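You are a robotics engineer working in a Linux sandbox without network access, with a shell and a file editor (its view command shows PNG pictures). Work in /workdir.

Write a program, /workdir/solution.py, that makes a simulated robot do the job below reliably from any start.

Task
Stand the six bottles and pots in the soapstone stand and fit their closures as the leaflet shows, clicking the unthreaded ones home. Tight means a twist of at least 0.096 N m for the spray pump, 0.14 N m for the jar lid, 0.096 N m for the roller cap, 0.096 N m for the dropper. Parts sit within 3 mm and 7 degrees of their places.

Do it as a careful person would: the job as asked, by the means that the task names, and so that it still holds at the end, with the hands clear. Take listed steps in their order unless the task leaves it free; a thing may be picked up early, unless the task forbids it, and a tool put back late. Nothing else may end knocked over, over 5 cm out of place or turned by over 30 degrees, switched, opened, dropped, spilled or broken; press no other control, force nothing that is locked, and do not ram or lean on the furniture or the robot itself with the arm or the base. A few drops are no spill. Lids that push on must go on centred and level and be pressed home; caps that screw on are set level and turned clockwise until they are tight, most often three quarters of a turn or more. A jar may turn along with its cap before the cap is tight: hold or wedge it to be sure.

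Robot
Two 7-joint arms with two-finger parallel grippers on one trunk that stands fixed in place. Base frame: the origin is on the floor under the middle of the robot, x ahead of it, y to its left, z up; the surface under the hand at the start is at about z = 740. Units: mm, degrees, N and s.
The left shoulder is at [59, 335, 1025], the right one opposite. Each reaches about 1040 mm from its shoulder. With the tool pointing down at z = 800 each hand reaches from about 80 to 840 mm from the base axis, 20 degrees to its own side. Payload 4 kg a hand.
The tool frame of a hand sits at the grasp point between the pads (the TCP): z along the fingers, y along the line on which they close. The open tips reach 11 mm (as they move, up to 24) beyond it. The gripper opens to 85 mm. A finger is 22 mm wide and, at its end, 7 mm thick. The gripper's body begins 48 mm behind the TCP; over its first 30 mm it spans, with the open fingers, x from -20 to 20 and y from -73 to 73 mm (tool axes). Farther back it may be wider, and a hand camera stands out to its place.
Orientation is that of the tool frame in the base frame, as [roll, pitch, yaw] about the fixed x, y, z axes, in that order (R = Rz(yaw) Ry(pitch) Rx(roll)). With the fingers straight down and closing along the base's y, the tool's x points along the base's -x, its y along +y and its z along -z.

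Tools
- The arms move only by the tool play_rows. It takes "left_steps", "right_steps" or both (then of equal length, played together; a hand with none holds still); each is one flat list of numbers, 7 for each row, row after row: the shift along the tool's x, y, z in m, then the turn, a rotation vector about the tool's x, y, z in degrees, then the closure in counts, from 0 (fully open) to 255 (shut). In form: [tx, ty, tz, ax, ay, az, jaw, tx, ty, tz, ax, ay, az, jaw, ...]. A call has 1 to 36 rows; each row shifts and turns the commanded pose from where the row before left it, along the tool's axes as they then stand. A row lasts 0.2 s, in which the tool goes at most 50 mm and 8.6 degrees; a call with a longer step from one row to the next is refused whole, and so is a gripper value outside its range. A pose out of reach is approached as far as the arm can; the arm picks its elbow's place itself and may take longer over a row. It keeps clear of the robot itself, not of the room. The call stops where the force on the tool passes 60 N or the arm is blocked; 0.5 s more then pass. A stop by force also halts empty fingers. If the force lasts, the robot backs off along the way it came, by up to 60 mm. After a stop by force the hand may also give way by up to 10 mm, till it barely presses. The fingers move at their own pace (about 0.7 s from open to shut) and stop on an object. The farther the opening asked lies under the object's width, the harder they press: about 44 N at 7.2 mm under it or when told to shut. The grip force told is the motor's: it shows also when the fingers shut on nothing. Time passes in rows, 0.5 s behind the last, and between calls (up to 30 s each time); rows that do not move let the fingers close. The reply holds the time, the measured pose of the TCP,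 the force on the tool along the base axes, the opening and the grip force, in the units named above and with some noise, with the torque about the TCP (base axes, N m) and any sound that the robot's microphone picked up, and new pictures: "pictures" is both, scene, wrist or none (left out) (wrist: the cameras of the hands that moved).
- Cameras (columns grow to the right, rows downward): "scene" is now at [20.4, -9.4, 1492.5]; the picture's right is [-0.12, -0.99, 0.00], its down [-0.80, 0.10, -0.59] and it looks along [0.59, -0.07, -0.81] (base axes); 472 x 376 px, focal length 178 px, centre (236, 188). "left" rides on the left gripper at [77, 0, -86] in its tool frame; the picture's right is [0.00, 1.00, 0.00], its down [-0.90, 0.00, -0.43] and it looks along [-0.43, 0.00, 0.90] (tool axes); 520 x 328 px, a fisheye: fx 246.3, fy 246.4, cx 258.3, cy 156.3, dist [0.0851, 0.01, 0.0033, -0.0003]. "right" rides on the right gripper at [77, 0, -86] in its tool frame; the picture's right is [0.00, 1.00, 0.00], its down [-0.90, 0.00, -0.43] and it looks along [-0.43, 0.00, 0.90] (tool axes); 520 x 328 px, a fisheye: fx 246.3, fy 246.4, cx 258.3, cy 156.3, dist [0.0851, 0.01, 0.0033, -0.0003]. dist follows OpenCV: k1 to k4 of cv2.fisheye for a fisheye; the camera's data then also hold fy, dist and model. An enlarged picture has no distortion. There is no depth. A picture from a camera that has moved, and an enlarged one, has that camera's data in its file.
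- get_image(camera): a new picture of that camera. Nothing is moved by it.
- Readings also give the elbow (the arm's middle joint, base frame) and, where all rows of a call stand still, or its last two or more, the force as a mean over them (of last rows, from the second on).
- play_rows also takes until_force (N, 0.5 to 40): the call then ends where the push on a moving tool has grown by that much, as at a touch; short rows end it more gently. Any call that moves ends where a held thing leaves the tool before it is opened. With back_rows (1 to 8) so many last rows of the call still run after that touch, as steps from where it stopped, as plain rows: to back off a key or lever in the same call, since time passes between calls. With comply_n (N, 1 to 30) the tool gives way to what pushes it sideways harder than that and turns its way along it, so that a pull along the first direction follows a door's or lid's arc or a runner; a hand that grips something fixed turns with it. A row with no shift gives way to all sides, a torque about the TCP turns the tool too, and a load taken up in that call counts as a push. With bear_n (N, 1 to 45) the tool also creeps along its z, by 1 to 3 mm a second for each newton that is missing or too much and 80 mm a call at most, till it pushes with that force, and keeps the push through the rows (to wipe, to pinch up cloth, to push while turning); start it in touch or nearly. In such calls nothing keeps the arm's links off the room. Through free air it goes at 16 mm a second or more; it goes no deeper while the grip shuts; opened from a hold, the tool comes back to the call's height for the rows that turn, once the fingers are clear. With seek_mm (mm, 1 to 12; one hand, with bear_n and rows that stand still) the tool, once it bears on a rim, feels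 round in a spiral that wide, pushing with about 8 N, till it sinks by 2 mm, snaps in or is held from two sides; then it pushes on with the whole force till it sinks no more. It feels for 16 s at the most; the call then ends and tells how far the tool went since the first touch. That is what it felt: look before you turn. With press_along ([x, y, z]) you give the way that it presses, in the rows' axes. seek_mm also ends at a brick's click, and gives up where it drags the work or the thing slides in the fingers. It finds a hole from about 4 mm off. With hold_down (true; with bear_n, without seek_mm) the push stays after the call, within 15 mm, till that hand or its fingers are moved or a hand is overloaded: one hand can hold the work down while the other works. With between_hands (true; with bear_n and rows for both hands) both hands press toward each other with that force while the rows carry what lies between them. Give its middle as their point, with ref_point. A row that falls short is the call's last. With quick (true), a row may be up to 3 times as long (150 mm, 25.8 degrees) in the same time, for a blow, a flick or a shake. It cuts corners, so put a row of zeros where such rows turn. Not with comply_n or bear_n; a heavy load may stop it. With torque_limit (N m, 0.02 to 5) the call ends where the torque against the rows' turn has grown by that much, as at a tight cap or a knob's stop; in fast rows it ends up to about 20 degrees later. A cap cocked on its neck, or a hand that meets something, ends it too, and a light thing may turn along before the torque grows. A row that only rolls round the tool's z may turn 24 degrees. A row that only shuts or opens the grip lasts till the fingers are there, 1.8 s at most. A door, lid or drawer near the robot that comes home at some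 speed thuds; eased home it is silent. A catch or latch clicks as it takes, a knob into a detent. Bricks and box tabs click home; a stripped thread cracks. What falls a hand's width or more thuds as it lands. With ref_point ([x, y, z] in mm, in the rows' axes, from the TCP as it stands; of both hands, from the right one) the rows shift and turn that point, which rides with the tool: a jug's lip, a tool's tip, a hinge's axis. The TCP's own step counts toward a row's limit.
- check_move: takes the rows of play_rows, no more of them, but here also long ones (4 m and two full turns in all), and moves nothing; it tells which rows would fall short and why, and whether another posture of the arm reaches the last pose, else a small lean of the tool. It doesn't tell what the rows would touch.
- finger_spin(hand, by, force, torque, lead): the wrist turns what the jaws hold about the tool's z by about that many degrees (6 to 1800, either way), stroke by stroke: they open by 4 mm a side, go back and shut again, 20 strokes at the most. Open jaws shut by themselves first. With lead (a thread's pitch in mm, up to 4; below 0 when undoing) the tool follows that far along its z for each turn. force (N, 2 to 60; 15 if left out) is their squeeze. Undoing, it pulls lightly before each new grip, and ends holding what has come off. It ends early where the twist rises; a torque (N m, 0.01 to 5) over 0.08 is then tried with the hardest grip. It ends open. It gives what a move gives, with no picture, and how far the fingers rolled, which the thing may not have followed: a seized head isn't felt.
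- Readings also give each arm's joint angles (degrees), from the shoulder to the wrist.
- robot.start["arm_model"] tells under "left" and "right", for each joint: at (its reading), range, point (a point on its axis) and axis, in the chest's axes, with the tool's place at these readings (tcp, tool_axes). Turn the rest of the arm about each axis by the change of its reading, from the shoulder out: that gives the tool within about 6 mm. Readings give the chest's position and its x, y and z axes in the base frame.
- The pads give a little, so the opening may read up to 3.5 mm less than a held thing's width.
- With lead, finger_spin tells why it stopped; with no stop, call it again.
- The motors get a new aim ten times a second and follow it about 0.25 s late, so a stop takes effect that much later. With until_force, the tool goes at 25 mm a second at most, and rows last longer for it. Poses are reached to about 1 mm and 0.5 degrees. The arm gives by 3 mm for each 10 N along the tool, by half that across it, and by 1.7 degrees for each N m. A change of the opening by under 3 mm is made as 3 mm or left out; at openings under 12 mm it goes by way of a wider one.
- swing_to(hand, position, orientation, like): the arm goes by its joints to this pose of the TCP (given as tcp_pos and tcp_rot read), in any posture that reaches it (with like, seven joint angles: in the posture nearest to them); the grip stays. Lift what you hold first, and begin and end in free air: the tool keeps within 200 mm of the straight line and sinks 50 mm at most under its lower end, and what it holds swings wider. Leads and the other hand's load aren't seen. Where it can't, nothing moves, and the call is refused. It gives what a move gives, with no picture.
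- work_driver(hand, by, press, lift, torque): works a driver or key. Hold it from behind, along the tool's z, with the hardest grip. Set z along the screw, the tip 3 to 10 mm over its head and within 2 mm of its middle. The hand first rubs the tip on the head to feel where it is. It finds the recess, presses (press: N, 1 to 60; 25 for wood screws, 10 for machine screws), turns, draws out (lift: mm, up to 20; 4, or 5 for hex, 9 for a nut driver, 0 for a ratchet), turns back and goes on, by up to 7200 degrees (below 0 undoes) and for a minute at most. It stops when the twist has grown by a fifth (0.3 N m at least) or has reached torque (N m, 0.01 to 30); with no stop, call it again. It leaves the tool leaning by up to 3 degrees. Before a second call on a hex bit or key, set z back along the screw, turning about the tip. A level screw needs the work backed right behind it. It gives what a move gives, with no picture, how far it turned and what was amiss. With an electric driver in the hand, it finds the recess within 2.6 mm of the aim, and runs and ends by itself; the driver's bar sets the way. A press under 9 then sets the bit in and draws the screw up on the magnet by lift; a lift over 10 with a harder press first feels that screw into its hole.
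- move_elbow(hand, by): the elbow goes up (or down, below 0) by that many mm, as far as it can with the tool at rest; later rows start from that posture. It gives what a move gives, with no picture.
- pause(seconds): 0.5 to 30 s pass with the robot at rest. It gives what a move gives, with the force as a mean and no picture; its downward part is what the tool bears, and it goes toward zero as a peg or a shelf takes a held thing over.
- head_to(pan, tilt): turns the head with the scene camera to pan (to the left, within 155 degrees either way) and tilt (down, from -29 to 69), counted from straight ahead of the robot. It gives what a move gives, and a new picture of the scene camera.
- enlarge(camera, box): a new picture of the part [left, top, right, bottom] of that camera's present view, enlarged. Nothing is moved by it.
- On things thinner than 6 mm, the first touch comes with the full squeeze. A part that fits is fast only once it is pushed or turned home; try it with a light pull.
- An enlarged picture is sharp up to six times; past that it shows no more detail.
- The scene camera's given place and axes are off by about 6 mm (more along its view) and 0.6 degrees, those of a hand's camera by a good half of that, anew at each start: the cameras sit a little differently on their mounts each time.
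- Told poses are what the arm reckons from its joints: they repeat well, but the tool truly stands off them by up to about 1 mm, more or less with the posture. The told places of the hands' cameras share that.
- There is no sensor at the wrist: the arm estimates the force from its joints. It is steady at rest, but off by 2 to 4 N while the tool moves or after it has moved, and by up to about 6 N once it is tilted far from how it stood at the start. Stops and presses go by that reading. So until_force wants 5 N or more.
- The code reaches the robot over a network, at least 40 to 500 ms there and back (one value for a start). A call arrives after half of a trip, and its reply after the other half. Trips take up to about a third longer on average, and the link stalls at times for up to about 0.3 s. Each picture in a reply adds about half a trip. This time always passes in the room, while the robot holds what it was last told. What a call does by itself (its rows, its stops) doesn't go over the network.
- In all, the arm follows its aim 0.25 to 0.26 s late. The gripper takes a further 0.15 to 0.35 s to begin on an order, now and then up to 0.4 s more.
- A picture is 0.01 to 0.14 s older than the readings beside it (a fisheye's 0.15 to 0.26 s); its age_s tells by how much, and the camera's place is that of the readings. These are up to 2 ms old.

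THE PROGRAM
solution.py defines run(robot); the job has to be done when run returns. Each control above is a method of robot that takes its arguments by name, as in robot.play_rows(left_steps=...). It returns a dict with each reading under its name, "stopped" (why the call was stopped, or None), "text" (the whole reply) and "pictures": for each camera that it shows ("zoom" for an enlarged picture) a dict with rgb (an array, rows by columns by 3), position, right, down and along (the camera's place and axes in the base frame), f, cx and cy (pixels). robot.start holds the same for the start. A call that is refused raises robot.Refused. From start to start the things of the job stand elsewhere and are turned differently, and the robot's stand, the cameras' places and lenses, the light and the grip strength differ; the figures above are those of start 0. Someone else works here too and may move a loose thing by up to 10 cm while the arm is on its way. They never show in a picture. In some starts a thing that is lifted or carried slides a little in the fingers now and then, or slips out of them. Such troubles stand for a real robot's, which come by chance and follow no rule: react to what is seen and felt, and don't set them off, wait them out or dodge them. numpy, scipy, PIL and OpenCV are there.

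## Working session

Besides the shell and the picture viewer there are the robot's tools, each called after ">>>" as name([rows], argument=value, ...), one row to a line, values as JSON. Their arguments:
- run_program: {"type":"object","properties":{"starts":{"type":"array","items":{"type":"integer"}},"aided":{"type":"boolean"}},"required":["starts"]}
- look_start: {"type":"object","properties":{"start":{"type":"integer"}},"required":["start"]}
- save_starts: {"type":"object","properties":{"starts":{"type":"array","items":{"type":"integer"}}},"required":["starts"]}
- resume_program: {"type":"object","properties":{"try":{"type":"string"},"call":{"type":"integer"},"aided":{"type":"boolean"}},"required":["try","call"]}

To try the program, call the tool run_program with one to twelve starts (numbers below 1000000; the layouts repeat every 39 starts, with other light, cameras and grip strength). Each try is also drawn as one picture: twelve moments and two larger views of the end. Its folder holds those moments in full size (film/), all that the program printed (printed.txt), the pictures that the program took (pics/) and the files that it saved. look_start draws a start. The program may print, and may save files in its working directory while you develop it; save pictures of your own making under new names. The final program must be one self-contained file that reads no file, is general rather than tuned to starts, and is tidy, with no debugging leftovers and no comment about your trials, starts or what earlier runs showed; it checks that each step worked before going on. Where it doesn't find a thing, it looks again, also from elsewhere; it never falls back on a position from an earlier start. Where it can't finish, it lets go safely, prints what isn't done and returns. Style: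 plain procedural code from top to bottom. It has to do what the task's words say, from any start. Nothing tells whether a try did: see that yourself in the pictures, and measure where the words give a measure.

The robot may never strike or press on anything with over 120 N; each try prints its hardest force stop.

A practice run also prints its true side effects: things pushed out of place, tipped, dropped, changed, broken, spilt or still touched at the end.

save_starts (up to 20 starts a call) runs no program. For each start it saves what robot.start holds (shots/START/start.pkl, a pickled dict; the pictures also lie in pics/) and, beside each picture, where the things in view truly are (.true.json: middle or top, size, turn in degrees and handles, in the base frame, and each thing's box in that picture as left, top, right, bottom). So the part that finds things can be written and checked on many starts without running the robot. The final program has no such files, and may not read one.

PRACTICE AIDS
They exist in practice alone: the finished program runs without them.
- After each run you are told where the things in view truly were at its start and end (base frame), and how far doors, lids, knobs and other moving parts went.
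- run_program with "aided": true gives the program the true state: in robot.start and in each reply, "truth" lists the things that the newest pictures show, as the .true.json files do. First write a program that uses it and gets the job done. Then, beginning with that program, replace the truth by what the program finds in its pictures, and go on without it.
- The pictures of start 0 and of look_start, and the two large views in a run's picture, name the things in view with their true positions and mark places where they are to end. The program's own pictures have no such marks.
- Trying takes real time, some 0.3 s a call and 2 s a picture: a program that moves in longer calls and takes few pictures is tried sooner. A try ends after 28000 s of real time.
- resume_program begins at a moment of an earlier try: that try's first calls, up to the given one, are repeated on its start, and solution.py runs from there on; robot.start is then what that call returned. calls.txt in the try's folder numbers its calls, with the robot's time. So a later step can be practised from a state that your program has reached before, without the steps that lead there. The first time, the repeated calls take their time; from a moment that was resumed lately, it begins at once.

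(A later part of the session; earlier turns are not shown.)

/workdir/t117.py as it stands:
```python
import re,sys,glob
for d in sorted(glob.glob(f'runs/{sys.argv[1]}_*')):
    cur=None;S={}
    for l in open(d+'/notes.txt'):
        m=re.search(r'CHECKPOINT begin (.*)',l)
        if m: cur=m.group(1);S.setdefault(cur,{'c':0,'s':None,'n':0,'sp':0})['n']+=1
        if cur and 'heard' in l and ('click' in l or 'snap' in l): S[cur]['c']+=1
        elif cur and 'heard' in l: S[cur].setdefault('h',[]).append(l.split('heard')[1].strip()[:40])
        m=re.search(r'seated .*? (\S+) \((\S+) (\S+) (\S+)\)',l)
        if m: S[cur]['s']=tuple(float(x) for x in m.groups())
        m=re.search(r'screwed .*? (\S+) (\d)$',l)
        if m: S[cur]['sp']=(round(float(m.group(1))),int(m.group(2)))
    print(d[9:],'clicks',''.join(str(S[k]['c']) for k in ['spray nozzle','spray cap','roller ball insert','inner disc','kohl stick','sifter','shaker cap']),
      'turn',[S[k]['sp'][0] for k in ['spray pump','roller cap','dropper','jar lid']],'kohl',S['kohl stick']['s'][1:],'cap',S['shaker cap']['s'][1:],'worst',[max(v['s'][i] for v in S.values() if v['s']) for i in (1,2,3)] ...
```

>>> run_program(starts=[1041,1042,1043,1044,1045,1046,1047,1048,1049,1050,1051,1052])

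```text
start 1041: the program ran to its end; ended at 2907 s after 1585 calls; force stops 0; side effects: none; picture: runs/050_start1041/film.png
truly, at the start (base frame, mm): soapstone stand middle [566.0, -111.0, 751.0], turned 50.0 degrees; rose water bottle middle [780.0, 252.0, 793.0], turned -29.0 degrees; roller bottle middle [485.0, 235.0, 776.0], turned 133.0 degrees; almond oil bottle middle [688.0, -524.0, 784.0], turned 38.0 degrees; cream jar middle [651.0, 314.0, 767.0], turned 114.0 degrees; kohl pot middle [847.0, -363.0, 755.0], turned -63.0 degrees; powder shaker middle [586.0, -472.0, 781.0], turned 87.0 degrees; inner disc middle [717.0, 130.0, 757.0], turned 154.0 degrees; spray pump middle [674.0, 240.0, 762.0], turned 124.0 degrees; spray nozzle middle [798.0, 181.0, 757.0], turned -51.0 degrees; spray cap middle [766.0, -120.0, 753.0], turned -86.0 degrees; jar lid middle [788.0, 59.0, 762.0], turned 93.0 degrees; roller ball insert middle [592.0, 221.0, 758.0], turned 47.0 degrees; roller cap middle [488.0, 188.0, 752.0], turned -160.0 degrees; dropper middle [781.0, -451.0, 762.0], turned 30.0 degrees; sifter middle [520.0, -435.0, 757.0], turned 135.0 degrees
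truly, at the end (base frame, mm): soapstone stand middle [566.0, -111.0, 751.0], turned 50.0 degrees; rose water bottle middle [485.0, -151.0, 793.0], turned 50.0 degrees; roller bottle middle [538.0, -88.0, 786.0], turned 50.0 degrees; almond oil bottle middle [590.0, -24.0, 784.0], turned 50.0 degrees; cream jar middle [537.0, -195.0, 767.0], turned 50.0 degrees; kohl pot middle [590.0, -131.0, 770.0], turned 50.0 degrees; powder shaker middle [643.0, -68.0, 781.0], turned 51.0 degrees; spray pump middle [485.0, -151.0, 808.0], turned 80.0 degrees; spray nozzle middle [485.0, -151.0, 855.0], turned -121.0 degrees; spray cap middle [485.0, -151.0, 853.0], turned -125.0 degrees; jar lid middle [537.0, -195.0, 787.0], turned 53.0 degrees; roller ball insert middle [538.0, -88.0, 826.0], turned 64.0 degrees; roller cap middle [538.0, -88.0, 826.0], turned 5.0 degrees; dropper middle [590.0, -24.0, 804.0], turned -25.0 degrees; sifter middle [643.0, -68.0, 813.0], turned 141.0 degrees; shaker cap middle [643.0, -68.0, 814.0], turned 171.0 degrees
not done: [] 293 416

start 1042: the program ran to its end; ended at 3370 s after 1613 calls; force stops 0; side effects: none; picture: runs/050_start1042/film.png
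truly, at the start (base frame, mm): soapstone stand middle [617.0, -106.0, 751.0], turned -17.0 degrees; rose water bottle middle [579.0, 437.0, 758.0], turned -77.0 degrees; roller bottle middle [415.0, 173.0, 776.0], turned -118.0 degrees; almond oil bottle middle [665.0, -404.0, 784.0], turned -122.0 degrees; cream jar middle [553.0, 301.0, 767.0], turned -113.0 degrees; kohl pot middle [791.0, -304.0, 755.0], turned -168.0 degrees; powder shaker middle [417.0, -401.0, 771.0], turned 157.0 degrees; inner disc middle [714.0, 325.0, 757.0], turned 119.0 degrees; spray pump middle [641.0, 233.0, 762.0], turned 160.0 degrees; spray nozzle middle [552.0, 160.0, 757.0], turned 163.0 degrees; spray cap middle [624.0, 70.0, 753.0], turned -95.0 degrees; jar lid middle [737.0, 53.0, 752.0], turned -127.0 degrees; roller ball insert middle [422.0, 202.0, 748.0], turned -28.0 degrees; roller cap middle [433.0, 258.0, 752.0], turned 15.0 degrees; dropper middle [652.0, -516.0, 753.0], turned 41.0 degrees; sifter middle [507.0, -441.0, 757.0], turned -17.0 degrees
truly, at the end (base frame, mm): soapstone stand middle [616.0, -106.0, 751.0], turned -17.0 degrees; rose water bottle middle [549.0, -47.0, 793.0], turned -16.0 degrees; roller bottle middle [627.0, -71.0, 786.0], turned -17.0 degrees; almond oil bottle middle [706.0, -95.0, 784.0], turned -17.0 degrees; cream jar middle [529.0, -112.0, 767.0], turned 163.0 degrees; kohl pot middle [608.0, -136.0, 770.0], turned -15.0 degrees; powder shaker middle [686.0, -160.0, 781.0], turned -17.0 degrees; inner disc middle [528.0, -113.0, 787.0], turned 108.0 degrees; spray pump middle [549.0, -47.0, 808.0], turned 87.0 degrees; spray nozzle middle [549.0, -47.0, 855.0], turned 57.0 degrees; spray cap middle [549.0, -47.0, 853.0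], turned -78.0 degrees; jar lid middle [529.0, -112.0, 787.0], turned 170.0 degrees; roller ball insert middle [627.0, -71.0, 826.0], turned -143.0 degrees; roller cap middle [627.0, -71.0, 826.0], turned -57.0 degrees; dropper middle [706.0, -95.0, 804.0], turned 80.0 degrees; sifter middle [686.0, -160.0, 813.0], turned -20.0 degrees
not done: [] 253 426

start 1043: the program ran to its end; ended at 2667 s after 1382 calls; force stops 0; side effects: none; picture: runs/050_start1043/film.png
truly, at the start (base frame, mm): soapstone stand middle [567.0, -117.0, 751.0], turned -97.0 degrees; rose water bottle middle [647.0, 264.0, 793.0], turned -54.0 degrees; roller bottle middle [485.0, 82.0, 786.0], turned -25.0 degrees; almond oil bottle middle [744.0, -525.0, 784.0], turned 66.0 degrees; cream jar middle [575.0, 270.0, 767.0], turned -135.0 degrees; kohl pot middle [630.0, -426.0, 770.0], turned 3.0 degrees; powder shaker middle [495.0, -487.0, 781.0], turned 5.0 degrees; inner disc middle [635.0, 163.0, 757.0], turned 134.0 degrees; spray pump middle [766.0, 274.0, 762.0], turned 23.0 degrees; spray nozzle middle [739.0, 364.0, 747.0], turned -138.0 degrees; spray cap middle [673.0, 95.0, 763.0], turned -144.0 degrees; jar lid middle [700.0, -84.0, 752.0], turned -69.0 degrees; roller ball insert middle [526.0, 172.0, 758.0], turned 83.0 degrees; roller cap middle [437.0, 279.0, 752.0], turned 148.0 degrees; dropper middle [567.0, -498.0, 762.0], turned 161.0 degrees; sifter middle [421.0, -458.0, 747.0], turned -67.0 degrees
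truly, at the end (base frame, mm): soapstone stand middle [567.0, -117.0, 751.0], turned -97.0 degrees; rose water bottle middle [614.0, -41.0, 793.0], turned -96.0 degrees; roller bottle middle [604.0, -122.0, 786.0], turned -97.0 degrees; almond oil bottle middle [594.0, -204.0, 784.0], turned -97.0 degrees; cream jar middle [546.0, -32.0, 767.0], turned 83.0 degrees; kohl pot middle [537.0, -114.0, 770.0], turned -97.0 degrees; powder shaker middle [527.0, -195.0, 781.0], turned -97.0 degrees; inner disc middle [546.0, -31.0, 787.0], turned 81.0 degrees; spray pump middle [614.0, -41.0, 808.0], turned 66.0 degrees; spray nozzle middle [614.0, -41.0, 855.0], turned 39.0 degrees; spray cap middle [614.0, -41.0, 853.0], turned -135.0 degrees; jar lid middle [546.0, -32.0, 787.0], turned -105.0 degrees; roller ball insert middle [604.0, -122.0, 826.0], turned 164.0 degrees; roller cap middle [604.0, -122.0, 826.0], turned 94.0 degrees; dropper middle [594.0, -204.0, 804.0], turned -121.0 degrees; shaker cap middle [527.0, -195.0, 814.0], turned 55.0 degrees
not done: [] 232 461

start 1044: the program ran to its end; ended at 2989 s after 1386 calls; force stops 0; side effects: none; picture: runs/050_start1044/film.png
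truly, at the start (base frame, mm): soapstone stand middle [584.0, -67.0, 751.0], turned 41.0 degrees; rose water bottle middle [711.0, 365.0, 793.0], turned -47.0 degrees; roller bottle middle [472.0, 232.0, 776.0], turned 145.0 degrees; almond oil bottle middle [631.0, -400.0, 784.0], turned -67.0 degrees; cream jar middle [635.0, 331.0, 767.0], turned 92.0 degrees; kohl pot middle [776.0, -302.0, 770.0], turned 6.0 degrees; powder shaker middle [459.0, -514.0, 761.0], turned -11.0 degrees; inner disc middle [705.0, 252.0, 757.0], turned 122.0 degrees; spray pump middle [809.0, 207.0, 752.0], turned 159.0 degrees; spray nozzle middle [602.0, 161.0, 757.0], turned -134.0 degrees; spray cap middle [706.0, 157.0, 763.0], turned 34.0 degrees; jar lid middle [771.0, 31.0, 752.0], turned -70.0 degrees; roller ball insert middle [493.0, 323.0, 748.0], turned -2.0 degrees; roller cap middle [556.0, 196.0, 762.0], turned 94.0 degrees; dropper middle [710.0, -402.0, 763.0], turned -9.0 degrees; sifter middle [576.0, -488.0, 757.0], turned -89.0 degrees
truly, at the end (base frame, mm): soapstone stand middle [584.0, -66.0, 751.0], turned 41.0 degrees; rose water bottle middle [498.0, -93.0, 793.0], turned 42.0 degrees; roller bottle middle [560.0, -38.0, 786.0], turned 41.0 degrees; almond oil bottle middle [622.0, 15.0, 784.0], turned 41.0 degrees; cream jar middle [543.0, -143.0, 767.0], turned 131.0 degrees; kohl pot middle [605.0, -90.0, 770.0], turned 41.0 degrees; powder shaker middle [667.0, -35.0, 781.0], turned 41.0 degrees; inner disc middle [543.0, -143.0, 787.0], turned 104.0 degrees; spray pump middle [498.0, -93.0, 808.0], turned 56.0 degrees; spray nozzle middle [498.0, -93.0, 855.0], turned 162.0 degrees; spray cap middle [498.0, -93.0, 853.0], turned -14.0 degrees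; jar lid middle [543.0, -143.0, 787.0], turned -118.0 degrees; roller ball insert middle [560.0, -38.0, 826.0], turned -39.0 degrees; roller cap middle [560.0, -38.0, 826.0], turned 58.0 degrees; dropper middle [622.0, 15.0, 804.0], turned -72.0 degrees; sifter middle [667.0, -35.0, 813.0], turned -93.0 degrees
not done: [] 224 387

start 1045: the program ran to its end; ended at 2634 s after 1427 calls; force stops 0; side effects: none; picture: runs/050_start1045/film.png
truly, at the start (base frame, mm): soapstone stand middle [524.0, -114.0, 751.0], turned 1.0 degrees; rose water bottle middle [743.0, 140.0, 793.0], turned 19.0 degrees; roller bottle middle [498.0, 381.0, 753.0], turned -127.0 degrees; almond oil bottle middle [665.0, -456.0, 784.0], turned 51.0 degrees; cream jar middle [618.0, 285.0, 767.0], turned -117.0 degrees; kohl pot middle [706.0, -340.0, 770.0], turned 86.0 degrees; powder shaker middle [548.0, -370.0, 781.0], turned 118.0 degrees; inner disc middle [604.0, 206.0, 757.0], turned -64.0 degrees; spray pump middle [741.0, 234.0, 762.0], turned -68.0 degrees; spray nozzle middle [674.0, 117.0, 757.0], turned -99.0 degrees; spray cap middle [731.0, -78.0, 753.0], turned 150.0 degrees; jar lid middle [603.0, 70.0, 762.0], turned -131.0 degrees; roller ball insert middle [495.0, 133.0, 758.0], turned 74.0 degrees; roller cap middle [439.0, 293.0, 752.0], turned 112.0 degrees; dropper middle [595.0, -480.0, 763.0], turned 169.0 degrees; sifter middle [422.0, -477.0, 747.0], turned 43.0 degrees
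truly, at the end (base frame, mm): soapstone stand middle [524.0, -114.0, 751.0], turned 1.0 degrees; rose water bottle middle [442.0, -78.0, 793.0], turned 1.0 degrees; roller bottle middle [523.0, -77.0, 786.0], turned 1.0 degrees; almond oil bottle middle [605.0, -76.0, 784.0], turned 1.0 degrees; cream jar middle [442.0, -147.0, 767.0], turned 91.0 degrees; kohl pot middle [524.0, -145.0, 770.0], turned 1.0 degrees; powder shaker middle [606.0, -144.0, 781.0], turned 2.0 degrees; inner disc middle [442.0, -147.0, 787.0], turned -135.0 degrees; spray pump middle [442.0, -78.0, 808.0], turned 92.0 degrees; spray nozzle middle [442.0, -78.0, 855.0], turned 171.0 degrees; spray cap middle [442.0, -78.0, 853.0], turned -163.0 degrees; jar lid middle [442.0, -147.0, 787.0], turned -159.0 degrees; roller ball insert middle [523.0, -77.0, 826.0], turned 57.0 degrees; roller cap middle [523.0, -77.0, 826.0], turned 106.0 degrees; dropper middle [605.0, -76.0, 804.0], turned -69.0 degrees; shaker cap middle [606.0, -144.0, 814.0], turned -17.0 degrees
not done: [] 484 437

start 1046: the program ran to its end; ended at 3071 s after 1365 calls; force stops 0; side effects: none; picture: runs/050_start1046/film.png
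truly, at the start (base frame, mm): soapstone stand middle [683.0, -12.0, 751.0], turned -90.0 degrees; rose water bottle middle [696.0, 306.0, 793.0], turned -109.0 degrees; roller bottle middle [570.0, 345.0, 786.0], turned -124.0 degrees; almond oil bottle middle [843.0, -437.0, 784.0], turned -3.0 degrees; cream jar middle [687.0, 388.0, 767.0], turned -124.0 degrees; kohl pot middle [682.0, -236.0, 770.0], turned -89.0 degrees; powder shaker middle [624.0, -447.0, 781.0], turned -89.0 degrees; inner disc middle [758.0, 271.0, 757.0], turned 110.0 degrees; spray pump middle [832.0, 219.0, 763.0], turned 18.0 degrees; spray nozzle middle [651.0, 303.0, 757.0], turned 167.0 degrees; spray cap middle [701.0, 177.0, 763.0], turned 100.0 degrees; jar lid middle [797.0, 100.0, 752.0], turned -167.0 degrees; roller ball insert middle [618.0, 194.0, 758.0], turned 115.0 degrees; roller cap middle [613.0, 239.0, 762.0], turned 114.0 degrees; dropper middle [664.0, -388.0, 763.0], turned -47.0 degrees; sifter middle [544.0, -365.0, 747.0], turned -75.0 degrees
truly, at the end (base frame, mm): soapstone stand middle [683.0, -12.0, 751.0], turned -90.0 degrees; rose water bottle middle [721.0, 70.0, 793.0], turned -89.0 degrees; roller bottle middle [720.0, -13.0, 786.0], turned -89.0 degrees; almond oil bottle middle [720.0, -94.0, 784.0], turned -91.0 degrees; cream jar middle [652.0, 70.0, 767.0], turned -180.0 degrees; kohl pot middle [653.0, -11.0, 770.0], turned -90.0 degrees; powder shaker middle [653.0, -94.0, 781.0], turned -90.0 degrees; inner disc middle [652.0, 69.0, 787.0], turned 137.0 degrees; spray pump middle [721.0, 70.0, 808.0], turned 122.0 degrees; spray nozzle middle [721.0, 70.0, 855.0], turned 138.0 degrees; spray cap middle [721.0, 70.0, 853.0], turned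 69.0 degrees; jar lid middle [652.0, 70.0, 787.0], turned 68.0 degrees; roller ball insert middle [720.0, -13.0, 826.0], turned -171.0 degrees; roller cap middle [720.0, -13.0, 826.0], turned -14.0 degrees; dropper middle [720.0, -94.0, 804.0], turned -81.0 degrees; sifter middle [653.0, -94.0, 813.0], turned -105.0 degrees
not done: [] 231 721

start 1047: the program ran to its end; ended at 2918 s after 1558 calls; force stops 0; side effects: none; picture: runs/050_start1047/film.png
truly, at the start (base frame, mm): soapstone stand middle [625.0, -56.0, 751.0], turned -98.0 degrees; rose water bottle middle [755.0, 425.0, 758.0], turned -167.0 degrees; roller bottle middle [475.0, 302.0, 753.0], turned 73.0 degrees; almond oil bottle middle [613.0, -397.0, 784.0], turned 92.0 degrees; cream jar middle [609.0, 385.0, 765.0], turned 6.0 degrees; kohl pot middle [832.0, -314.0, 755.0], turned -177.0 degrees; powder shaker middle [542.0, -426.0, 781.0], turned 45.0 degrees; inner disc middle [653.0, 263.0, 757.0], turned 11.0 degrees; spray pump middle [807.0, 193.0, 769.0], turned 12.0 degrees; spray nozzle middle [725.0, 402.0, 747.0], turned 50.0 degrees; spray cap middle [797.0, 129.0, 763.0], turned -1.0 degrees; jar lid middle [627.0, 147.0, 762.0], turned 90.0 degrees; roller ball insert middle [479.0, 370.0, 748.0], turned 164.0 degrees; roller cap middle [466.0, 256.0, 752.0], turned -164.0 degrees; dropper middle [757.0, -404.0, 763.0], turned -174.0 degrees; sifter middle [477.0, -388.0, 747.0], turned 34.0 degrees
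truly, at the end (base frame, mm): soapstone stand middle [625.0, -56.0, 751.0], turned -98.0 degrees; rose water bottle middle [673.0, 20.0, 793.0], turned -98.0 degrees; roller bottle middle [662.0, -61.0, 786.0], turned -97.0 degrees; almond oil bottle middle [651.0, -142.0, 784.0], turned -98.0 degrees; cream jar middle [605.0, 30.0, 767.0], turned -98.0 degrees; kohl pot middle [594.0, -52.0, 770.0], turned -97.0 degrees; powder shaker middle [583.0, -133.0, 781.0], turned -97.0 degrees; inner disc middle [605.0, 29.0, 787.0], turned -12.0 degrees; spray pump middle [673.0, 20.0, 808.0], turned 123.0 degrees; spray nozzle middle [673.0, 20.0, 855.0], turned 88.0 degrees; spray cap middle [673.0, 20.0, 853.0], turned -24.0 degrees; jar lid middle [605.0, 30.0, 787.0], turned -8.0 degrees; roller ball insert middle [662.0, -61.0, 826.0], turned -58.0 degrees; roller cap middle [662.0, -61.0, 826.0], turned -173.0 degrees; dropper middle [651.0, -142.0, 804.0], turned -90.0 degrees; sifter middle [583.0, -133.0, 813.0], turned 132.0 degrees
not done: [] 297 335

start 1048: the program ran to its end; ended at 6088 s after 3829 calls; force stops 0; side effects: none; picture: runs/050_start1048/film.png
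truly, at the start (base frame, mm): soapstone stand middle [574.0, -95.0, 751.0], turned -8.0 degrees; rose water bottle middle [804.0, 191.0, 758.0], turned 17.0 degrees; roller bottle middle [554.0, 371.0, 753.0], turned -64.0 degrees; almond oil bottle middle [563.0, -508.0, 784.0], turned -86.0 degrees; cream jar middle [674.0, 328.0, 765.0], turned 88.0 degrees; kohl pot middle [665.0, -378.0, 770.0], turned 36.0 degrees; powder shaker middle [435.0, -502.0, 771.0], turned -78.0 degrees; inner disc middle [648.0, 188.0, 757.0], turned 124.0 degrees; spray pump middle [627.0, 248.0, 762.0], turned -78.0 degrees; spray nozzle middle [599.0, 170.0, 757.0], turned -94.0 degrees; spray cap middle [738.0, -6.0, 753.0], turned -176.0 degrees; jar lid middle [571.0, 82.0, 762.0], turned 56.0 degrees; roller ball insert middle [419.0, 315.0, 748.0], turned 65.0 degrees; roller cap middle [464.0, 203.0, 762.0], turned 63.0 degrees; dropper middle [616.0, -460.0, 763.0], turned 159.0 degrees; sifter middle [471.0, -415.0, 757.0], turned -74.0 degrees
truly, at the end (base frame, mm): soapstone stand middle [574.0, -95.0, 751.0], turned -8.0 degrees; rose water bottle middle [497.0, -48.0, 793.0], turned -8.0 degrees; roller bottle middle [578.0, -59.0, 786.0], turned -8.0 degrees; almond oil bottle middle [660.0, -70.0, 784.0], turned -8.0 degrees; cream jar middle [488.0, -114.0, 767.0], turned -98.0 degrees; kohl pot middle [570.0, -126.0, 770.0], turned -8.0 degrees; powder shaker middle [651.0, -137.0, 781.0], turned -8.0 degrees; inner disc middle [537.0, -234.0, 747.0], turned 27.0 degrees; spray pump middle [497.0, -48.0, 808.0], turned 82.0 degrees; spray nozzle middle [497.0, -48.0, 855.0], turned -86.0 degrees; spray cap middle [497.0, -48.0, 853.0], turned -124.0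 degrees; jar lid middle [571.0, 82.0, 762.0], turned 56.0 degrees; roller ball insert middle [578.0, -59.0, 826.0], turned 123.0 degrees; roller cap middle [578.0, -59.0, 826.0], turned -54.0 degrees; dropper middle [660.0, -70.0, 804.0], turned -120.0 degrees; sifter middle [651.0, -137.0, 813.0], turned -37.0 degrees
not done: ['inner disc', 'jar lid'] 3216 424

start 1049: the program ran to its end; ended at 3019 s after 1447 calls; force stops 0; side effects: none; picture: runs/050_start1049/film.png
truly, at the start (base frame, mm): soapstone stand middle [546.0, -88.0, 751.0], turned 163.0 degrees; rose water bottle middle [754.0, 179.0, 793.0], turned -160.0 degrees; roller bottle middle [473.0, 163.0, 786.0], turned -39.0 degrees; almond oil bottle middle [659.0, -601.0, 756.0], turned 87.0 degrees; cream jar middle [569.0, 207.0, 767.0], turned -71.0 degrees; kohl pot middle [798.0, -384.0, 755.0], turned 75.0 degrees; powder shaker middle [548.0, -323.0, 781.0], turned -23.0 degrees; inner disc middle [643.0, 185.0, 757.0], turned 140.0 degrees; spray pump middle [561.0, 131.0, 762.0], turned 120.0 degrees; spray nozzle middle [743.0, 125.0, 757.0], turned -62.0 degrees; spray cap middle [555.0, 77.0, 763.0], turned 19.0 degrees; jar lid middle [737.0, -35.0, 752.0], turned -162.0 degrees; roller ball insert middle [502.0, 80.0, 758.0], turned -100.0 degrees; roller cap middle [485.0, 357.0, 752.0], turned 89.0 degrees; dropper middle [718.0, -544.0, 762.0], turned -103.0 degrees; sifter middle [528.0, -428.0, 757.0], turned 96.0 degrees
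truly, at the end (base frame, mm): soapstone stand middle [546.0, -88.0, 751.0], turned 163.0 degrees; rose water bottle middle [614.0, -148.0, 793.0], turned 162.0 degrees; roller bottle middle [535.0, -123.0, 786.0], turned 164.0 degrees; almond oil bottle middle [457.0, -99.0, 784.0], turned 164.0 degrees; cream jar middle [633.0, -83.0, 767.0], turned -17.0 degrees; kohl pot middle [554.0, -59.0, 770.0], turned 162.0 degrees; powder shaker middle [476.0, -35.0, 781.0], turned 163.0 degrees; inner disc middle [633.0, -83.0, 787.0], turned 153.0 degrees; spray pump middle [614.0, -148.0, 808.0], turned 70.0 degrees; spray nozzle middle [614.0, -148.0, 855.0], turned -94.0 degrees; spray cap middle [614.0, -148.0, 853.0], turned 17.0 degrees; jar lid middle [633.0, -83.0, 787.0], turned 107.0 degrees; roller ball insert middle [535.0, -123.0, 826.0], turned -91.0 degrees; roller cap middle [535.0, -123.0, 826.0], turned -31.0 degrees; dropper middle [457.0, -99.0, 804.0], turned -103.0 degrees; sifter middle [476.0, -35.0, 813.0], turned 154.0 degrees
not done: [] 287 413

start 1050: the program ran to its end; ended at 2260 s after 1275 calls; force stops 0; side effects: none; picture: runs/050_start1050/film.png
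truly, at the start (base frame, mm): soapstone stand middle [574.0, -35.0, 751.0], turned -172.0 degrees; rose water bottle middle [806.0, 383.0, 793.0], turned 111.0 degrees; roller bottle middle [485.0, 388.0, 776.0], turned 110.0 degrees; almond oil bottle middle [625.0, -430.0, 784.0], turned 32.0 degrees; cream jar middle [633.0, 396.0, 767.0], turned -124.0 degrees; kohl pot middle [700.0, -283.0, 770.0], turned 142.0 degrees; powder shaker middle [490.0, -324.0, 771.0], turned -102.0 degrees; inner disc middle [711.0, 223.0, 757.0], turned 75.0 degrees; spray pump middle [734.0, 281.0, 762.0], turned -169.0 degrees; spray cap middle [730.0, 134.0, 753.0], turned 3.0 degrees; jar lid middle [781.0, 28.0, 752.0], turned -114.0 degrees; roller ball insert middle [474.0, 318.0, 748.0], turned -96.0 degrees; roller cap middle [537.0, 214.0, 762.0], turned -1.0 degrees; dropper middle [839.0, -335.0, 752.0], turned -139.0 degrees; sifter middle [598.0, -232.0, 757.0], turned -49.0 degrees; shaker cap middle [506.0, -177.0, 756.0], turned 109.0 degrees
truly, at the end (base frame, mm): soapstone stand middle [574.0, -35.0, 751.0], turned -172.0 degrees; rose water bottle middle [661.0, -60.0, 793.0], turned -172.0 degrees; roller bottle middle [579.0, -72.0, 786.0], turned -171.0 degrees; almond oil bottle middle [498.0, -83.0, 784.0], turned -171.0 degrees; cream jar middle [651.0, 8.0, 767.0], turned 100.0 degrees; kohl pot middle [570.0, -4.0, 770.0], turned -172.0 degrees; powder shaker middle [489.0, -16.0, 781.0], turned -172.0 degrees; spray pump middle [661.0, -60.0, 808.0], turned 82.0 degrees; spray cap middle [661.0, -60.0, 853.0], turned 56.0 degrees; jar lid middle [651.0, 8.0, 787.0], turned 121.0 degrees; roller ball insert middle [579.0, -72.0, 826.0],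 turned 92.0 degrees; roller cap middle [579.0, -72.0, 826.0], turned 116.0 degrees; dropper middle [498.0, -83.0, 804.0], turned 166.0 degrees; sifter middle [489.0, -16.0, 813.0], turned -26.0 degrees; shaker cap middle [489.0, -16.0, 814.0], turned 99.0 degrees; kohl stopper middle [570.0, -4.0, 789.0], turned -161.0 degrees
not done: [] 201 390

start 1051: the program ran to its end; ended at 2491 s after 1259 calls; force stops 0; side effects: none; picture: runs/050_start1051/film.png
truly, at the start (base frame, mm): soapstone stand middle [579.0, -117.0, 751.0], turned 33.0 degrees; rose water bottle middle [741.0, 281.0, 793.0], turned -155.0 degrees; roller bottle middle [440.0, 180.0, 776.0], turned 77.0 degrees; almond oil bottle middle [663.0, -500.0, 784.0], turned -78.0 degrees; cream jar middle [626.0, 306.0, 767.0], turned 39.0 degrees; kohl pot middle [595.0, -344.0, 770.0], turned -42.0 degrees; powder shaker middle [490.0, -592.0, 770.0], turned -108.0 degrees; inner disc middle [590.0, 175.0, 757.0], turned 19.0 degrees; spray pump middle [673.0, 157.0, 762.0], turned -29.0 degrees; spray nozzle middle [685.0, 338.0, 747.0], turned 53.0 degrees; spray cap middle [753.0, 84.0, 763.0], turned -54.0 degrees; jar lid middle [649.0, 86.0, 762.0], turned -170.0 degrees; roller ball insert middle [500.0, 145.0, 758.0], turned -112.0 degrees; roller cap middle [418.0, 279.0, 752.0], turned 13.0 degrees; dropper middle [718.0, -498.0, 762.0], turned -29.0 degrees; sifter middle [406.0, -433.0, 747.0], turned -142.0 degrees
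truly, at the end (base frame, mm): soapstone stand middle [579.0, -117.0, 751.0], turned 33.0 degrees; rose water bottle middle [490.0, -130.0, 793.0], turned 34.0 degrees; roller bottle middle [559.0, -85.0, 786.0], turned 31.0 degrees; almond oil bottle middle [628.0, -42.0, 784.0], turned 34.0 degrees; cream jar middle [526.0, -187.0, 767.0], turned 32.0 degrees; kohl pot middle [596.0, -143.0, 770.0], turned 33.0 degrees; powder shaker middle [665.0, -98.0, 781.0], turned 33.0 degrees; inner disc middle [526.0, -187.0, 787.0], turned -9.0 degrees; spray pump middle [490.0, -130.0, 808.0], turned 48.0 degrees; spray nozzle middle [490.0, -130.0, 855.0], turned -80.0 degrees; spray cap middle [490.0, -130.0, 853.0], turned -6.0 degrees; jar lid middle [526.0, -187.0, 787.0], turned 83.0 degrees; roller ball insert middle [559.0, -85.0, 826.0], turned -81.0 degrees; roller cap middle [559.0, -85.0, 826.0], turned -58.0 degrees; dropper middle [628.0, -42.0, 804.0], turned -66.0 degrees; sifter middle [665.0, -98.0, 813.0], turned -109.0 degrees
not done: [] 195 414

start 1052: the program ran to its end; ended at 3228 s after 1626 calls; force stops 0; side effects: none; picture: runs/050_start1052/film.png
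truly, at the start (base frame, mm): soapstone stand middle [633.0, -62.0, 751.0], turned -90.0 degrees; rose water bottle middle [877.0, 160.0, 761.0], turned 73.0 degrees; roller bottle middle [488.0, 333.0, 776.0], turned 72.0 degrees; almond oil bottle middle [699.0, -393.0, 784.0], turned 124.0 degrees; cream jar middle [691.0, 364.0, 767.0], turned 17.0 degrees; kohl pot middle [795.0, -344.0, 770.0], turned 96.0 degrees; powder shaker middle [585.0, -473.0, 781.0], turned 84.0 degrees; inner disc middle [606.0, 217.0, 757.0], turned -25.0 degrees; spray pump middle [724.0, 216.0, 762.0], turned -41.0 degrees; spray nozzle middle [799.0, 282.0, 757.0], turned -173.0 degrees; spray cap middle [765.0, -140.0, 753.0], turned -112.0 degrees; jar lid middle [743.0, -41.0, 752.0], turned -83.0 degrees; roller ball insert middle [531.0, 236.0, 758.0], turned 32.0 degrees; roller cap middle [545.0, 153.0, 762.0], turned 112.0 degrees; dropper middle [726.0, -474.0, 763.0], turned -15.0 degrees; sifter middle [469.0, -370.0, 747.0], turned 22.0 degrees
truly, at the end (base frame, mm): soapstone stand middle [633.0, -62.0, 751.0], turned -90.0 degrees; rose water bottle middle [670.0, 21.0, 793.0], turned -90.0 degrees; roller bottle middle [670.0, -62.0, 786.0], turned -91.0 degrees; almond oil bottle middle [670.0, -144.0, 784.0], turned -90.0 degrees; cream jar middle [602.0, 20.0, 767.0], turned 1.0 degrees; kohl pot middle [602.0, -62.0, 770.0], turned -90.0 degrees; powder shaker middle [602.0, -144.0, 781.0], turned -90.0 degrees; inner disc middle [602.0, 20.0, 787.0], turned -22.0 degrees; spray pump middle [670.0, 21.0, 808.0], turned 76.0 degrees; spray nozzle middle [670.0, 21.0, 855.0], turned 172.0 degrees; spray cap middle [670.0, 21.0, 853.0], turned -84.0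 degrees; jar lid middle [602.0, 20.0, 787.0], turned -157.0 degrees; roller ball insert middle [670.0, -62.0, 826.0], turned -62.0 degrees; roller cap middle [670.0, -62.0, 826.0], turned -163.0 degrees; dropper middle [670.0, -144.0, 804.0], turned -103.0 degrees; sifter middle [602.0, -144.0, 813.0], turned 67.0 degrees
not done: [] 333 482
```

```bash
cd /workdir; cp final_b.py solution.py; python3 t117.py 050; grep -n "begin inner disc" -A110 runs/050_start1048/notes.txt | cut -c1-170 | grep -v "  press\|arrive" | head -130
```

```text
start1041 clicks 1110111 turn [724, 725, 725, 444] kohl (0.22, 0.04, 0.5) cap (0.34, -0.16, 0.3) worst [0.91, 0.49, 0.99] []
start1042 clicks 1110111 turn [724, 731, 725, 454] kohl (0.25, -0.02, 0.91) cap (0.07, 0.07, 0.47) worst [0.78, 0.59, 0.91] [('inner disc', [': thud'])]
start1043 clicks 1110111 turn [724, 725, 724, 443] kohl (0.33, -0.26, 0.44) cap (0.28, 0.02, 0.19) worst [0.73, 0.86, 0.89] []
start1044 clicks 1110111 turn [731, 730, 724, 443] kohl (0.17, -0.18, 0.66) cap (0.48, -0.3, 0.29) worst [1.21, 0.54, 0.88] []
start1045 clicks 1110111 turn [697, 724, 724, 444] kohl (0.13, -0.32, 0.31) cap (0.3, 0.06, 0.24) worst [1.0, 0.31, 0.82] []
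start1046 clicks 1110111 turn [690, 724, 724, 454] kohl (0.17, -0.44, 0.59) cap (0.15, -0.37, 0.15) worst [1.68, 1.2, 0.84] []
start1047 clicks 1110111 turn [724, 731, 724, 454] kohl (0.14, -0.24, 0.25) cap (0.06, 0.06, 0.14) worst [0.94, 0.81, 1.04] []
316:1228 2239s v286 CHECKPOINT begin inner disc
317-1241 2261s v290 inspect inner disc 0.79 <[647.5 188.2 750.8] t0.1> (0.79 0.79)
318-1241 2261s v290 plan inner disc l c6.6 w12 pl13 pick0 put0 tipz6 None
319-1245 2267s v291 last look inner disc 0.57 [-0.37 -0.26  0.08] [-0. -0. -0.]
321-1247 2272s v291 grip inner disc 11.60 12.10 49.10 (2.20 0.70 1.80)
322-1250 2274s v292 hold inner disc 0.49 0.49 [-0.04 -0.65  0.02] [-0.06 -0.36 -0.  ] 12.10
323-1252 2281s v292    heard: thud
324-1252 2281s v292 SETBACK inner disc the left hand did not get there: stopped (left hand): the held thing left the tool; the commanded pose is now the measured one
325-1252 2281s v292 PRINT Setback: the left hand did not get there: stopped (left hand): the held thing left the tool; the commanded pose is now the measured one.
326-1262 2293s v295 stand 0.90 <[573.  -94.9 763.2] t0.0> <[572.8 -95.  763.2] t0.0>
327:1262 2293s v295 CHECKPOINT begin inner disc
328-1274 2308s v299 inspect inner disc 0.18 <[ 490.1 -107.4  763.2] t0.0> (-0.52 0.18)
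329-1289 2323s v304 hunt inner disc None <[ 529.4 -122.2  776.9] t180.0> ()
330-1306 2346s v308 inspect inner disc 0.76 <[ 529.3 -122.2  776.7] t179.9> (0.76 0.76)
331-1306 2346s v308 plan inner disc None None
332-1306 2346s v308 plan inner disc nudge r [ -0. -60.   0.] lean 0 size 41
333-1311 2388s v309 last look inner disc 0.70 [ 0.08 -0.07 -0.05] [-0.01 -0.08  0.  ]
335-1313 2392s v309 grip inner disc 41.00 41.10 16.70 (-0.30 0.60 -1.20)
336-1365 2437s v333 board (0.94 5.24) (0.94 5.24) [ 0.01 -0.02 -0.04] [ 0.01  0.01 -0.02]
337-1377 2457s v337 inspect inner disc -0.31 <[ 532.7 -188.1  761.8] t103.8> (-0.55 -0.31)
338-1392 2476s v342 hunt inner disc None <[ 528.3 -203.5  753.7] t179.9> ()
339-1406 2496s v346 inspect inner disc 0.81 <[ 528.5 -203.8  753.4] t180.0> (0.81 0.81)
340-1406 2496s v346 plan inner disc None None
341-1406 2496s v346 plan inner disc nudge r [ 12. -16.   0.] lean 0 size 0
342-1411 2536s v346 nudged inner disc [ 11.76 -16.18   0.  ] [ 12.39 -17.7    0.71]
343-1460 2581s v370 board (0.94 5.22) (0.93 5.22) [ 0.01 -0.03 -0.  ] [ 0.02  0.   -0.03]
344-1472 2603s v374 inspect inner disc 0.84 <[ 540.8 -221.3  753.2] t180.0> (0.16 0.84)
345-1472 2603s v374 plan inner disc None None
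346-1472 2603s v374 plan inner disc nudge r [-16.  12.   0.] lean 0 size 0
347-1477 2642s v374 nudged inner disc [-16.18  11.76   0.  ] [-15.8   12.97   1.62]
348-1526 2680s v398 board (0.91 5.19) (0.91 5.19) [ 0.05 -0.05 -0.03] [ 0.01  0.01 -0.01]
349-1538 2702s v402 inspect inner disc 0.84 <[ 524.4 -209.1  753.2] t180.0> (0.11 0.84)
350-1538 2702s v402 plan inner disc None None
351-1538 2702s v402 plan inner disc nudge r [19. -6.  0.] lean 0 size 0
352-1543 2741s v402 nudged inner disc [19.02 -6.18  0.  ] [21.49 -6.44  1.71]
353-1592 2781s v426 board (0.94 5.17) (0.92 5.18) [ 0.01 -0.15 -0.05] [ 0.01 -0.    0.01]
354-1604 2802s v430 inspect inner disc 0.83 <[ 544.7 -216.1  753.2] t180.0> (0.83 0.82)
355-1604 2802s v430 plan inner disc None None
356-1604 2802s v430 plan inner disc nudge r [-20.   0.   0.] lean 0 size 0
357-1609 2840s v430 nudged inner disc [-20.   0.   0.] [-21.15   0.71   1.81]
358-1659 2885s v454 board (0.92 5.22) (0.92 5.22) [ 0.05 -0.04 -0.01] [0.01 0.01 0.  ]
359-1671 2905s v458 inspect inner disc 0.83 <[ 527.1 -215.3  753.2] t179.9> (0.67 0.83)
360-1671 2905s v458 plan inner disc None None
361-1671 2905s v458 plan inner disc nudge r [20.  0.  0.] lean 0 size 0
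362-1676 2943s v458 nudged inner disc [20.  0.  0.] [21.27 -0.06  1.51]
363-1725 2983s v482 board (0.90 5.21) (0.89 5.21) [ 0.03 -0.05 -0.02] [ 0.02  0.01 -0.03]
364-1725 2983s v482 SETBACK inner disc there is no way to grip the inner disc
365-1725 2983s v482 PRINT Setback: there is no way to grip the inner disc.
366-1736 3004s v485 stand 0.92 <[573.1 -95.  763.3] t0.0> <[572.8 -95.  763.2] t0.0>
367-1785 3044s v509 board (0.91 5.20) (0.91 5.20) [-0.04  0.01  0.01] [ 0.01  0.01 -0.01]
368-1797 3064s v513 inspect inner disc 0.83 <[ 548.2 -214.9  753.3] t180.0> (0.09 0.83)
369:1797 3064s v513 CHECKPOINT begin inner disc
370-1810 3081s v517 inspect inner disc 0.86 <[ 548.2 -214.8  753.3] t180.0> (0.86 0.86)
371-1810 3081s v517 plan inner disc None None
372-1810 3081s v517 plan inner disc nudge r [-19.   6.   0.] lean 0 size 0
373-1815 3121s v517 nudged inner disc [-19.02   6.18   0.  ] [-20.79   7.11   1.2 ]
374-1864 3162s v541 board (0.92 5.20) (0.91 5.21) [ 0.04 -0.08 -0.06] [0.   0.02 0.02]
375-1876 3184s v545 inspect inner disc 0.81 <[ 530.4 -209.   753.4] t179.9> (0.80 0.81)
376-1876 3184s v545 plan inner disc None None
377-1876 3184s v545 plan inner disc nudge r [ 16. -12.   0.] lean 0 size 0
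378-1881 3222s v545 nudged inner disc [ 16.18 -11.76   0.  ] [ 17.21 -12.61   0.42]
379-1931 3264s v569 board (0.94 5.19) (0.94 5.19) [-0.05  0.03 -0.02] [ 0.01  0.02 -0.01]
380-1944 3284s v573 inspect inner disc 0.81 <[ 547.6 -221.3  753.3] t179.9> (0.07 0.81)
381-1944 3284s v573 plan inner disc None None
382-1944 3284s v573 plan inner disc nudge r [20.  0.  0.] lean 0 size 0
383-1949 3322s v573 nudged inner disc [20.  0.  0.] [22.38  0.87  1.31]
384-1999 3367s v597 board (0.91 5.22) (0.92 5.22) [0.02 0.05 0.04] [ 0.01 -0.   -0.02]
385-2011 3387s v601 inspect inner disc 0.87 <[ 567.4 -221.   753.3] t180.0> (0.87 0.87)
386-2011 3387s v601 plan inner disc None None
387-2011 3387s v601 plan inner disc nudge r [19. -6.  0.] lean 0 size 0
388-2016 3427s v601 nudged inner disc [19.02 -6.18  0.  ] [20.23 -6.4   1.3 ]
389-2065 3474s v625 board (0.92 5.17) (0.91 5.17) [ 0.11 -0.04  0.02] [ 0.01  0.   -0.  ]
390-2077 3494s v629 inspect inner disc 0.84 <[ 588.3 -227.6  753.4] t180.0> (0.84 0.84)
391-2077 3494s v629 plan inner disc None None
392-2077 3494s v629 plan inner disc nudge r [20.  0.  0.] lean 0 size 0
393-2082 3533s v629 nudged inner disc [20.  0.  0.] [20.34  1.23  1.33]
394-2132 3577s v653 board (0.93 5.19) (0.92 5.20) [-0.02 -0.09 -0.01] [ 0.01  0.01 -0.01]
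395-2144 3599s v657 inspect inner disc 0.85 <[ 606.6 -227.9  753.3] t180.0> (0.85 0.85)
396-2144 3599s v657 plan inner disc None None
397-2144 3599s v657 plan inner disc nudge r [-19.   6.   0.] lean 0 size 0
398-2149 3638s v657 nudged inner disc [-19.02   6.18   0.  ] [-20.3    6.55   1.7 ]
399-2198 3684s v681 board (0.95 5.18) (0.93 5.19) [ 0.04 -0.11 -0.06] [ 0.01 -0.   -0.02]
400-2198 3684s v681 SETBACK inner disc there is no way to grip the inner disc
401-2198 3684s v681 PRINT Setback: there is no way to grip the inner disc.
402-2207 3700s v684 stand 0.95 <[573.1 -95.1 763.3] t0.0> <[572.8 -95.  763.2] t0.0>
403-2256 3739s v708 board (0.92 5.22) (0.92 5.22) [ 0.05 -0.05 -0.01] [ 0.    0.   -0.02]
404:2256 3739s v708 CHECKPOINT begin inner disc
405-2268 3760s v712 inspect inner disc 0.83 <[ 586.6 -221.2  753.2] t180.0> (0.83 0.83)
406-2268 3760s v712 plan inner disc None None
407-2268 3760s v712 plan inner disc nudge r [ 16. -12.   0.] lean 0 size 0
408-2273 3800s v712 nudged inner disc [ 16.18 -11.76   0.  ] [ 17.65 -11.25   1.81]
409-2322 3846s v736 board (0.91 5.26) (0.89 5.26) [ 0.03 -0.04 -0.05] [ 0.    0.02 -0.03]
410-2322 3846s v736 review drops inner disc
411-2334 3868s v740 inspect inner disc 0.84 <[ 603.6 -232.9  753.4] t179.9> (0.84 0.84)
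412-2334 3868s v740 plan inner disc None None
413-2334 3868s v740 plan inner disc nudge r [-16.  12.   0.] lean 0 size 0
414-2339 3909s v740 nudged inner disc [-16.18  11.76   0.  ] [-17.66  13.7    0.91]
415-2389 3956s v764 board (0.93 5.20) (0.92 5.20) [-0.01 -0.05 -0.03] [ 0.  0. -0.]
416-2401 3977s v768 inspect inner disc 0.86 <[ 585.9 -219.4  753.3] t179.9> (0.02 0.86)
417-2401 3977s v768 plan inner disc None None
418-2401 3977s v768 plan inner disc nudge r [ 12. -16.   0.] lean 0 size 0
419-2406 4016s v768 nudged inner disc [ 11.76 -16.18   0.  ] [ 12.41 -16.7    0.31]
420-2455 4060s v792 board (0.91 5.22) (0.91 5.22) [-0.04 -0.01  0.01] [ 0.01  0.01 -0.01]
421-2455 4060s v792 review drops inner disc
422-2468 4084s v796 inspect inner disc 0.89 <[ 598.3 -235.9  753.4] t180.0> (0.89 0.88)
423-2468 4084s v796 plan inner disc None None
424-2468 4084s v796 plan inner disc nudge r [-24.  18.   0.] lean 0 size 41
425-2472 4118s v797 last look inner disc 0.69 [ 0.06 -0.16  0.05] [ 0.01 -0.01 -0.  ]
427-2474 4123s v797 grip inner disc 41.00 40.80 18.30 (-0.50 2.80 -1.50)
428-2525 4170s v821 board (0.92 5.28) (0.91 5.28) [-0.08 -0.05 -0.03] [ 0.    0.01 -0.03]
429-2537 4192s v825 inspect inner disc 0.84 <[ 574.5 -218.3  753.3] t180.0> (0.84 0.84)
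430-2537 4192s v825 plan inner disc None None
431-2537 4192s v825 plan inner disc nudge r [ 16. -12.   0.] lean 0 size 0
432-2542 4233s v825 nudged inner disc [ 16.18 -11.76   0.  ] [ 17.29 -11.6    0.71]
433-2591 4281s v849 board (0.93 5.22) (0.93 5.22) [ 0.02 -0.04 -0.05] [ 0.    0.01 -0.03]
434-2603 4303s v853 inspect inner disc 0.82 <[ 591.3 -230.7  753.3] t180.0> (0.11 0.82)
435-2603 4303s v853 plan inner disc None None
436-2603 4303s v853 plan inner disc nudge r [-16.  12.   0.] lean 0 size 0
437-2608 4343s v853 nudged inner disc [-16.18  11.76   0.  ] [-17.12  13.83   0.81]
438-2657 4387s v877 board (0.93 5.21) (0.93 5.21) [0.04 0.05 0.  ] [ 0.01  0.01 -0.01]
439-2657 4387s v877 SETBACK inner disc there is no way to grip the inner disc
440-2657 4387s v877 PRINT Setback: there is no way to grip the inner disc.
441-2668 4408s v880 stand 0.94 <[573.  -95.2 763.2] t0.0> <[572.8 -95.  763.2] t0.0>
442-2718 4451s v904 board (0.90 5.19) (0.89 5.20) [-0.   -0.05 -0.07] [ 0.01  0.01 -0.01]
443:2718 4451s v904 CHECKPOINT begin inner disc
444-2730 4472s v908 inspect inner disc 0.85 <[ 573.9 -217.4  753.3] t179.9> (0.08 0.85)
445-2730 4472s v908 plan inner disc None None
446-2730 4472s v908 plan inner disc nudge r [-19.  -6.   0.] lean 0 size 0
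447-2735 4511s v908 nudged inner disc [-19.02  -6.18   0.  ] [-21.72  -7.08   0.72]
448-2786 4559s v932 board (0.94 5.19) (0.93 5.19) [-0.01 -0.06 -0.02] [ 0.01 -0.   -0.01]Traceback (most recent call last):
  File "/workdir/t117.py", line 14, in <module>
    'turn',[S[k]['sp'][0] for k in ['spray pump','roller cap','dropper','jar lid']],'kohl',S['kohl stick']['s'][1:],'cap',S['shaker cap']['s'][1:],'worst',[max(v['s'][i] for v in S.values() if v['s']) for i in (1,2,3)],[(k,v['h']) for k,v in S.items() if 'h' in v])
            ~^^^
KeyError: 'jar lid'
```

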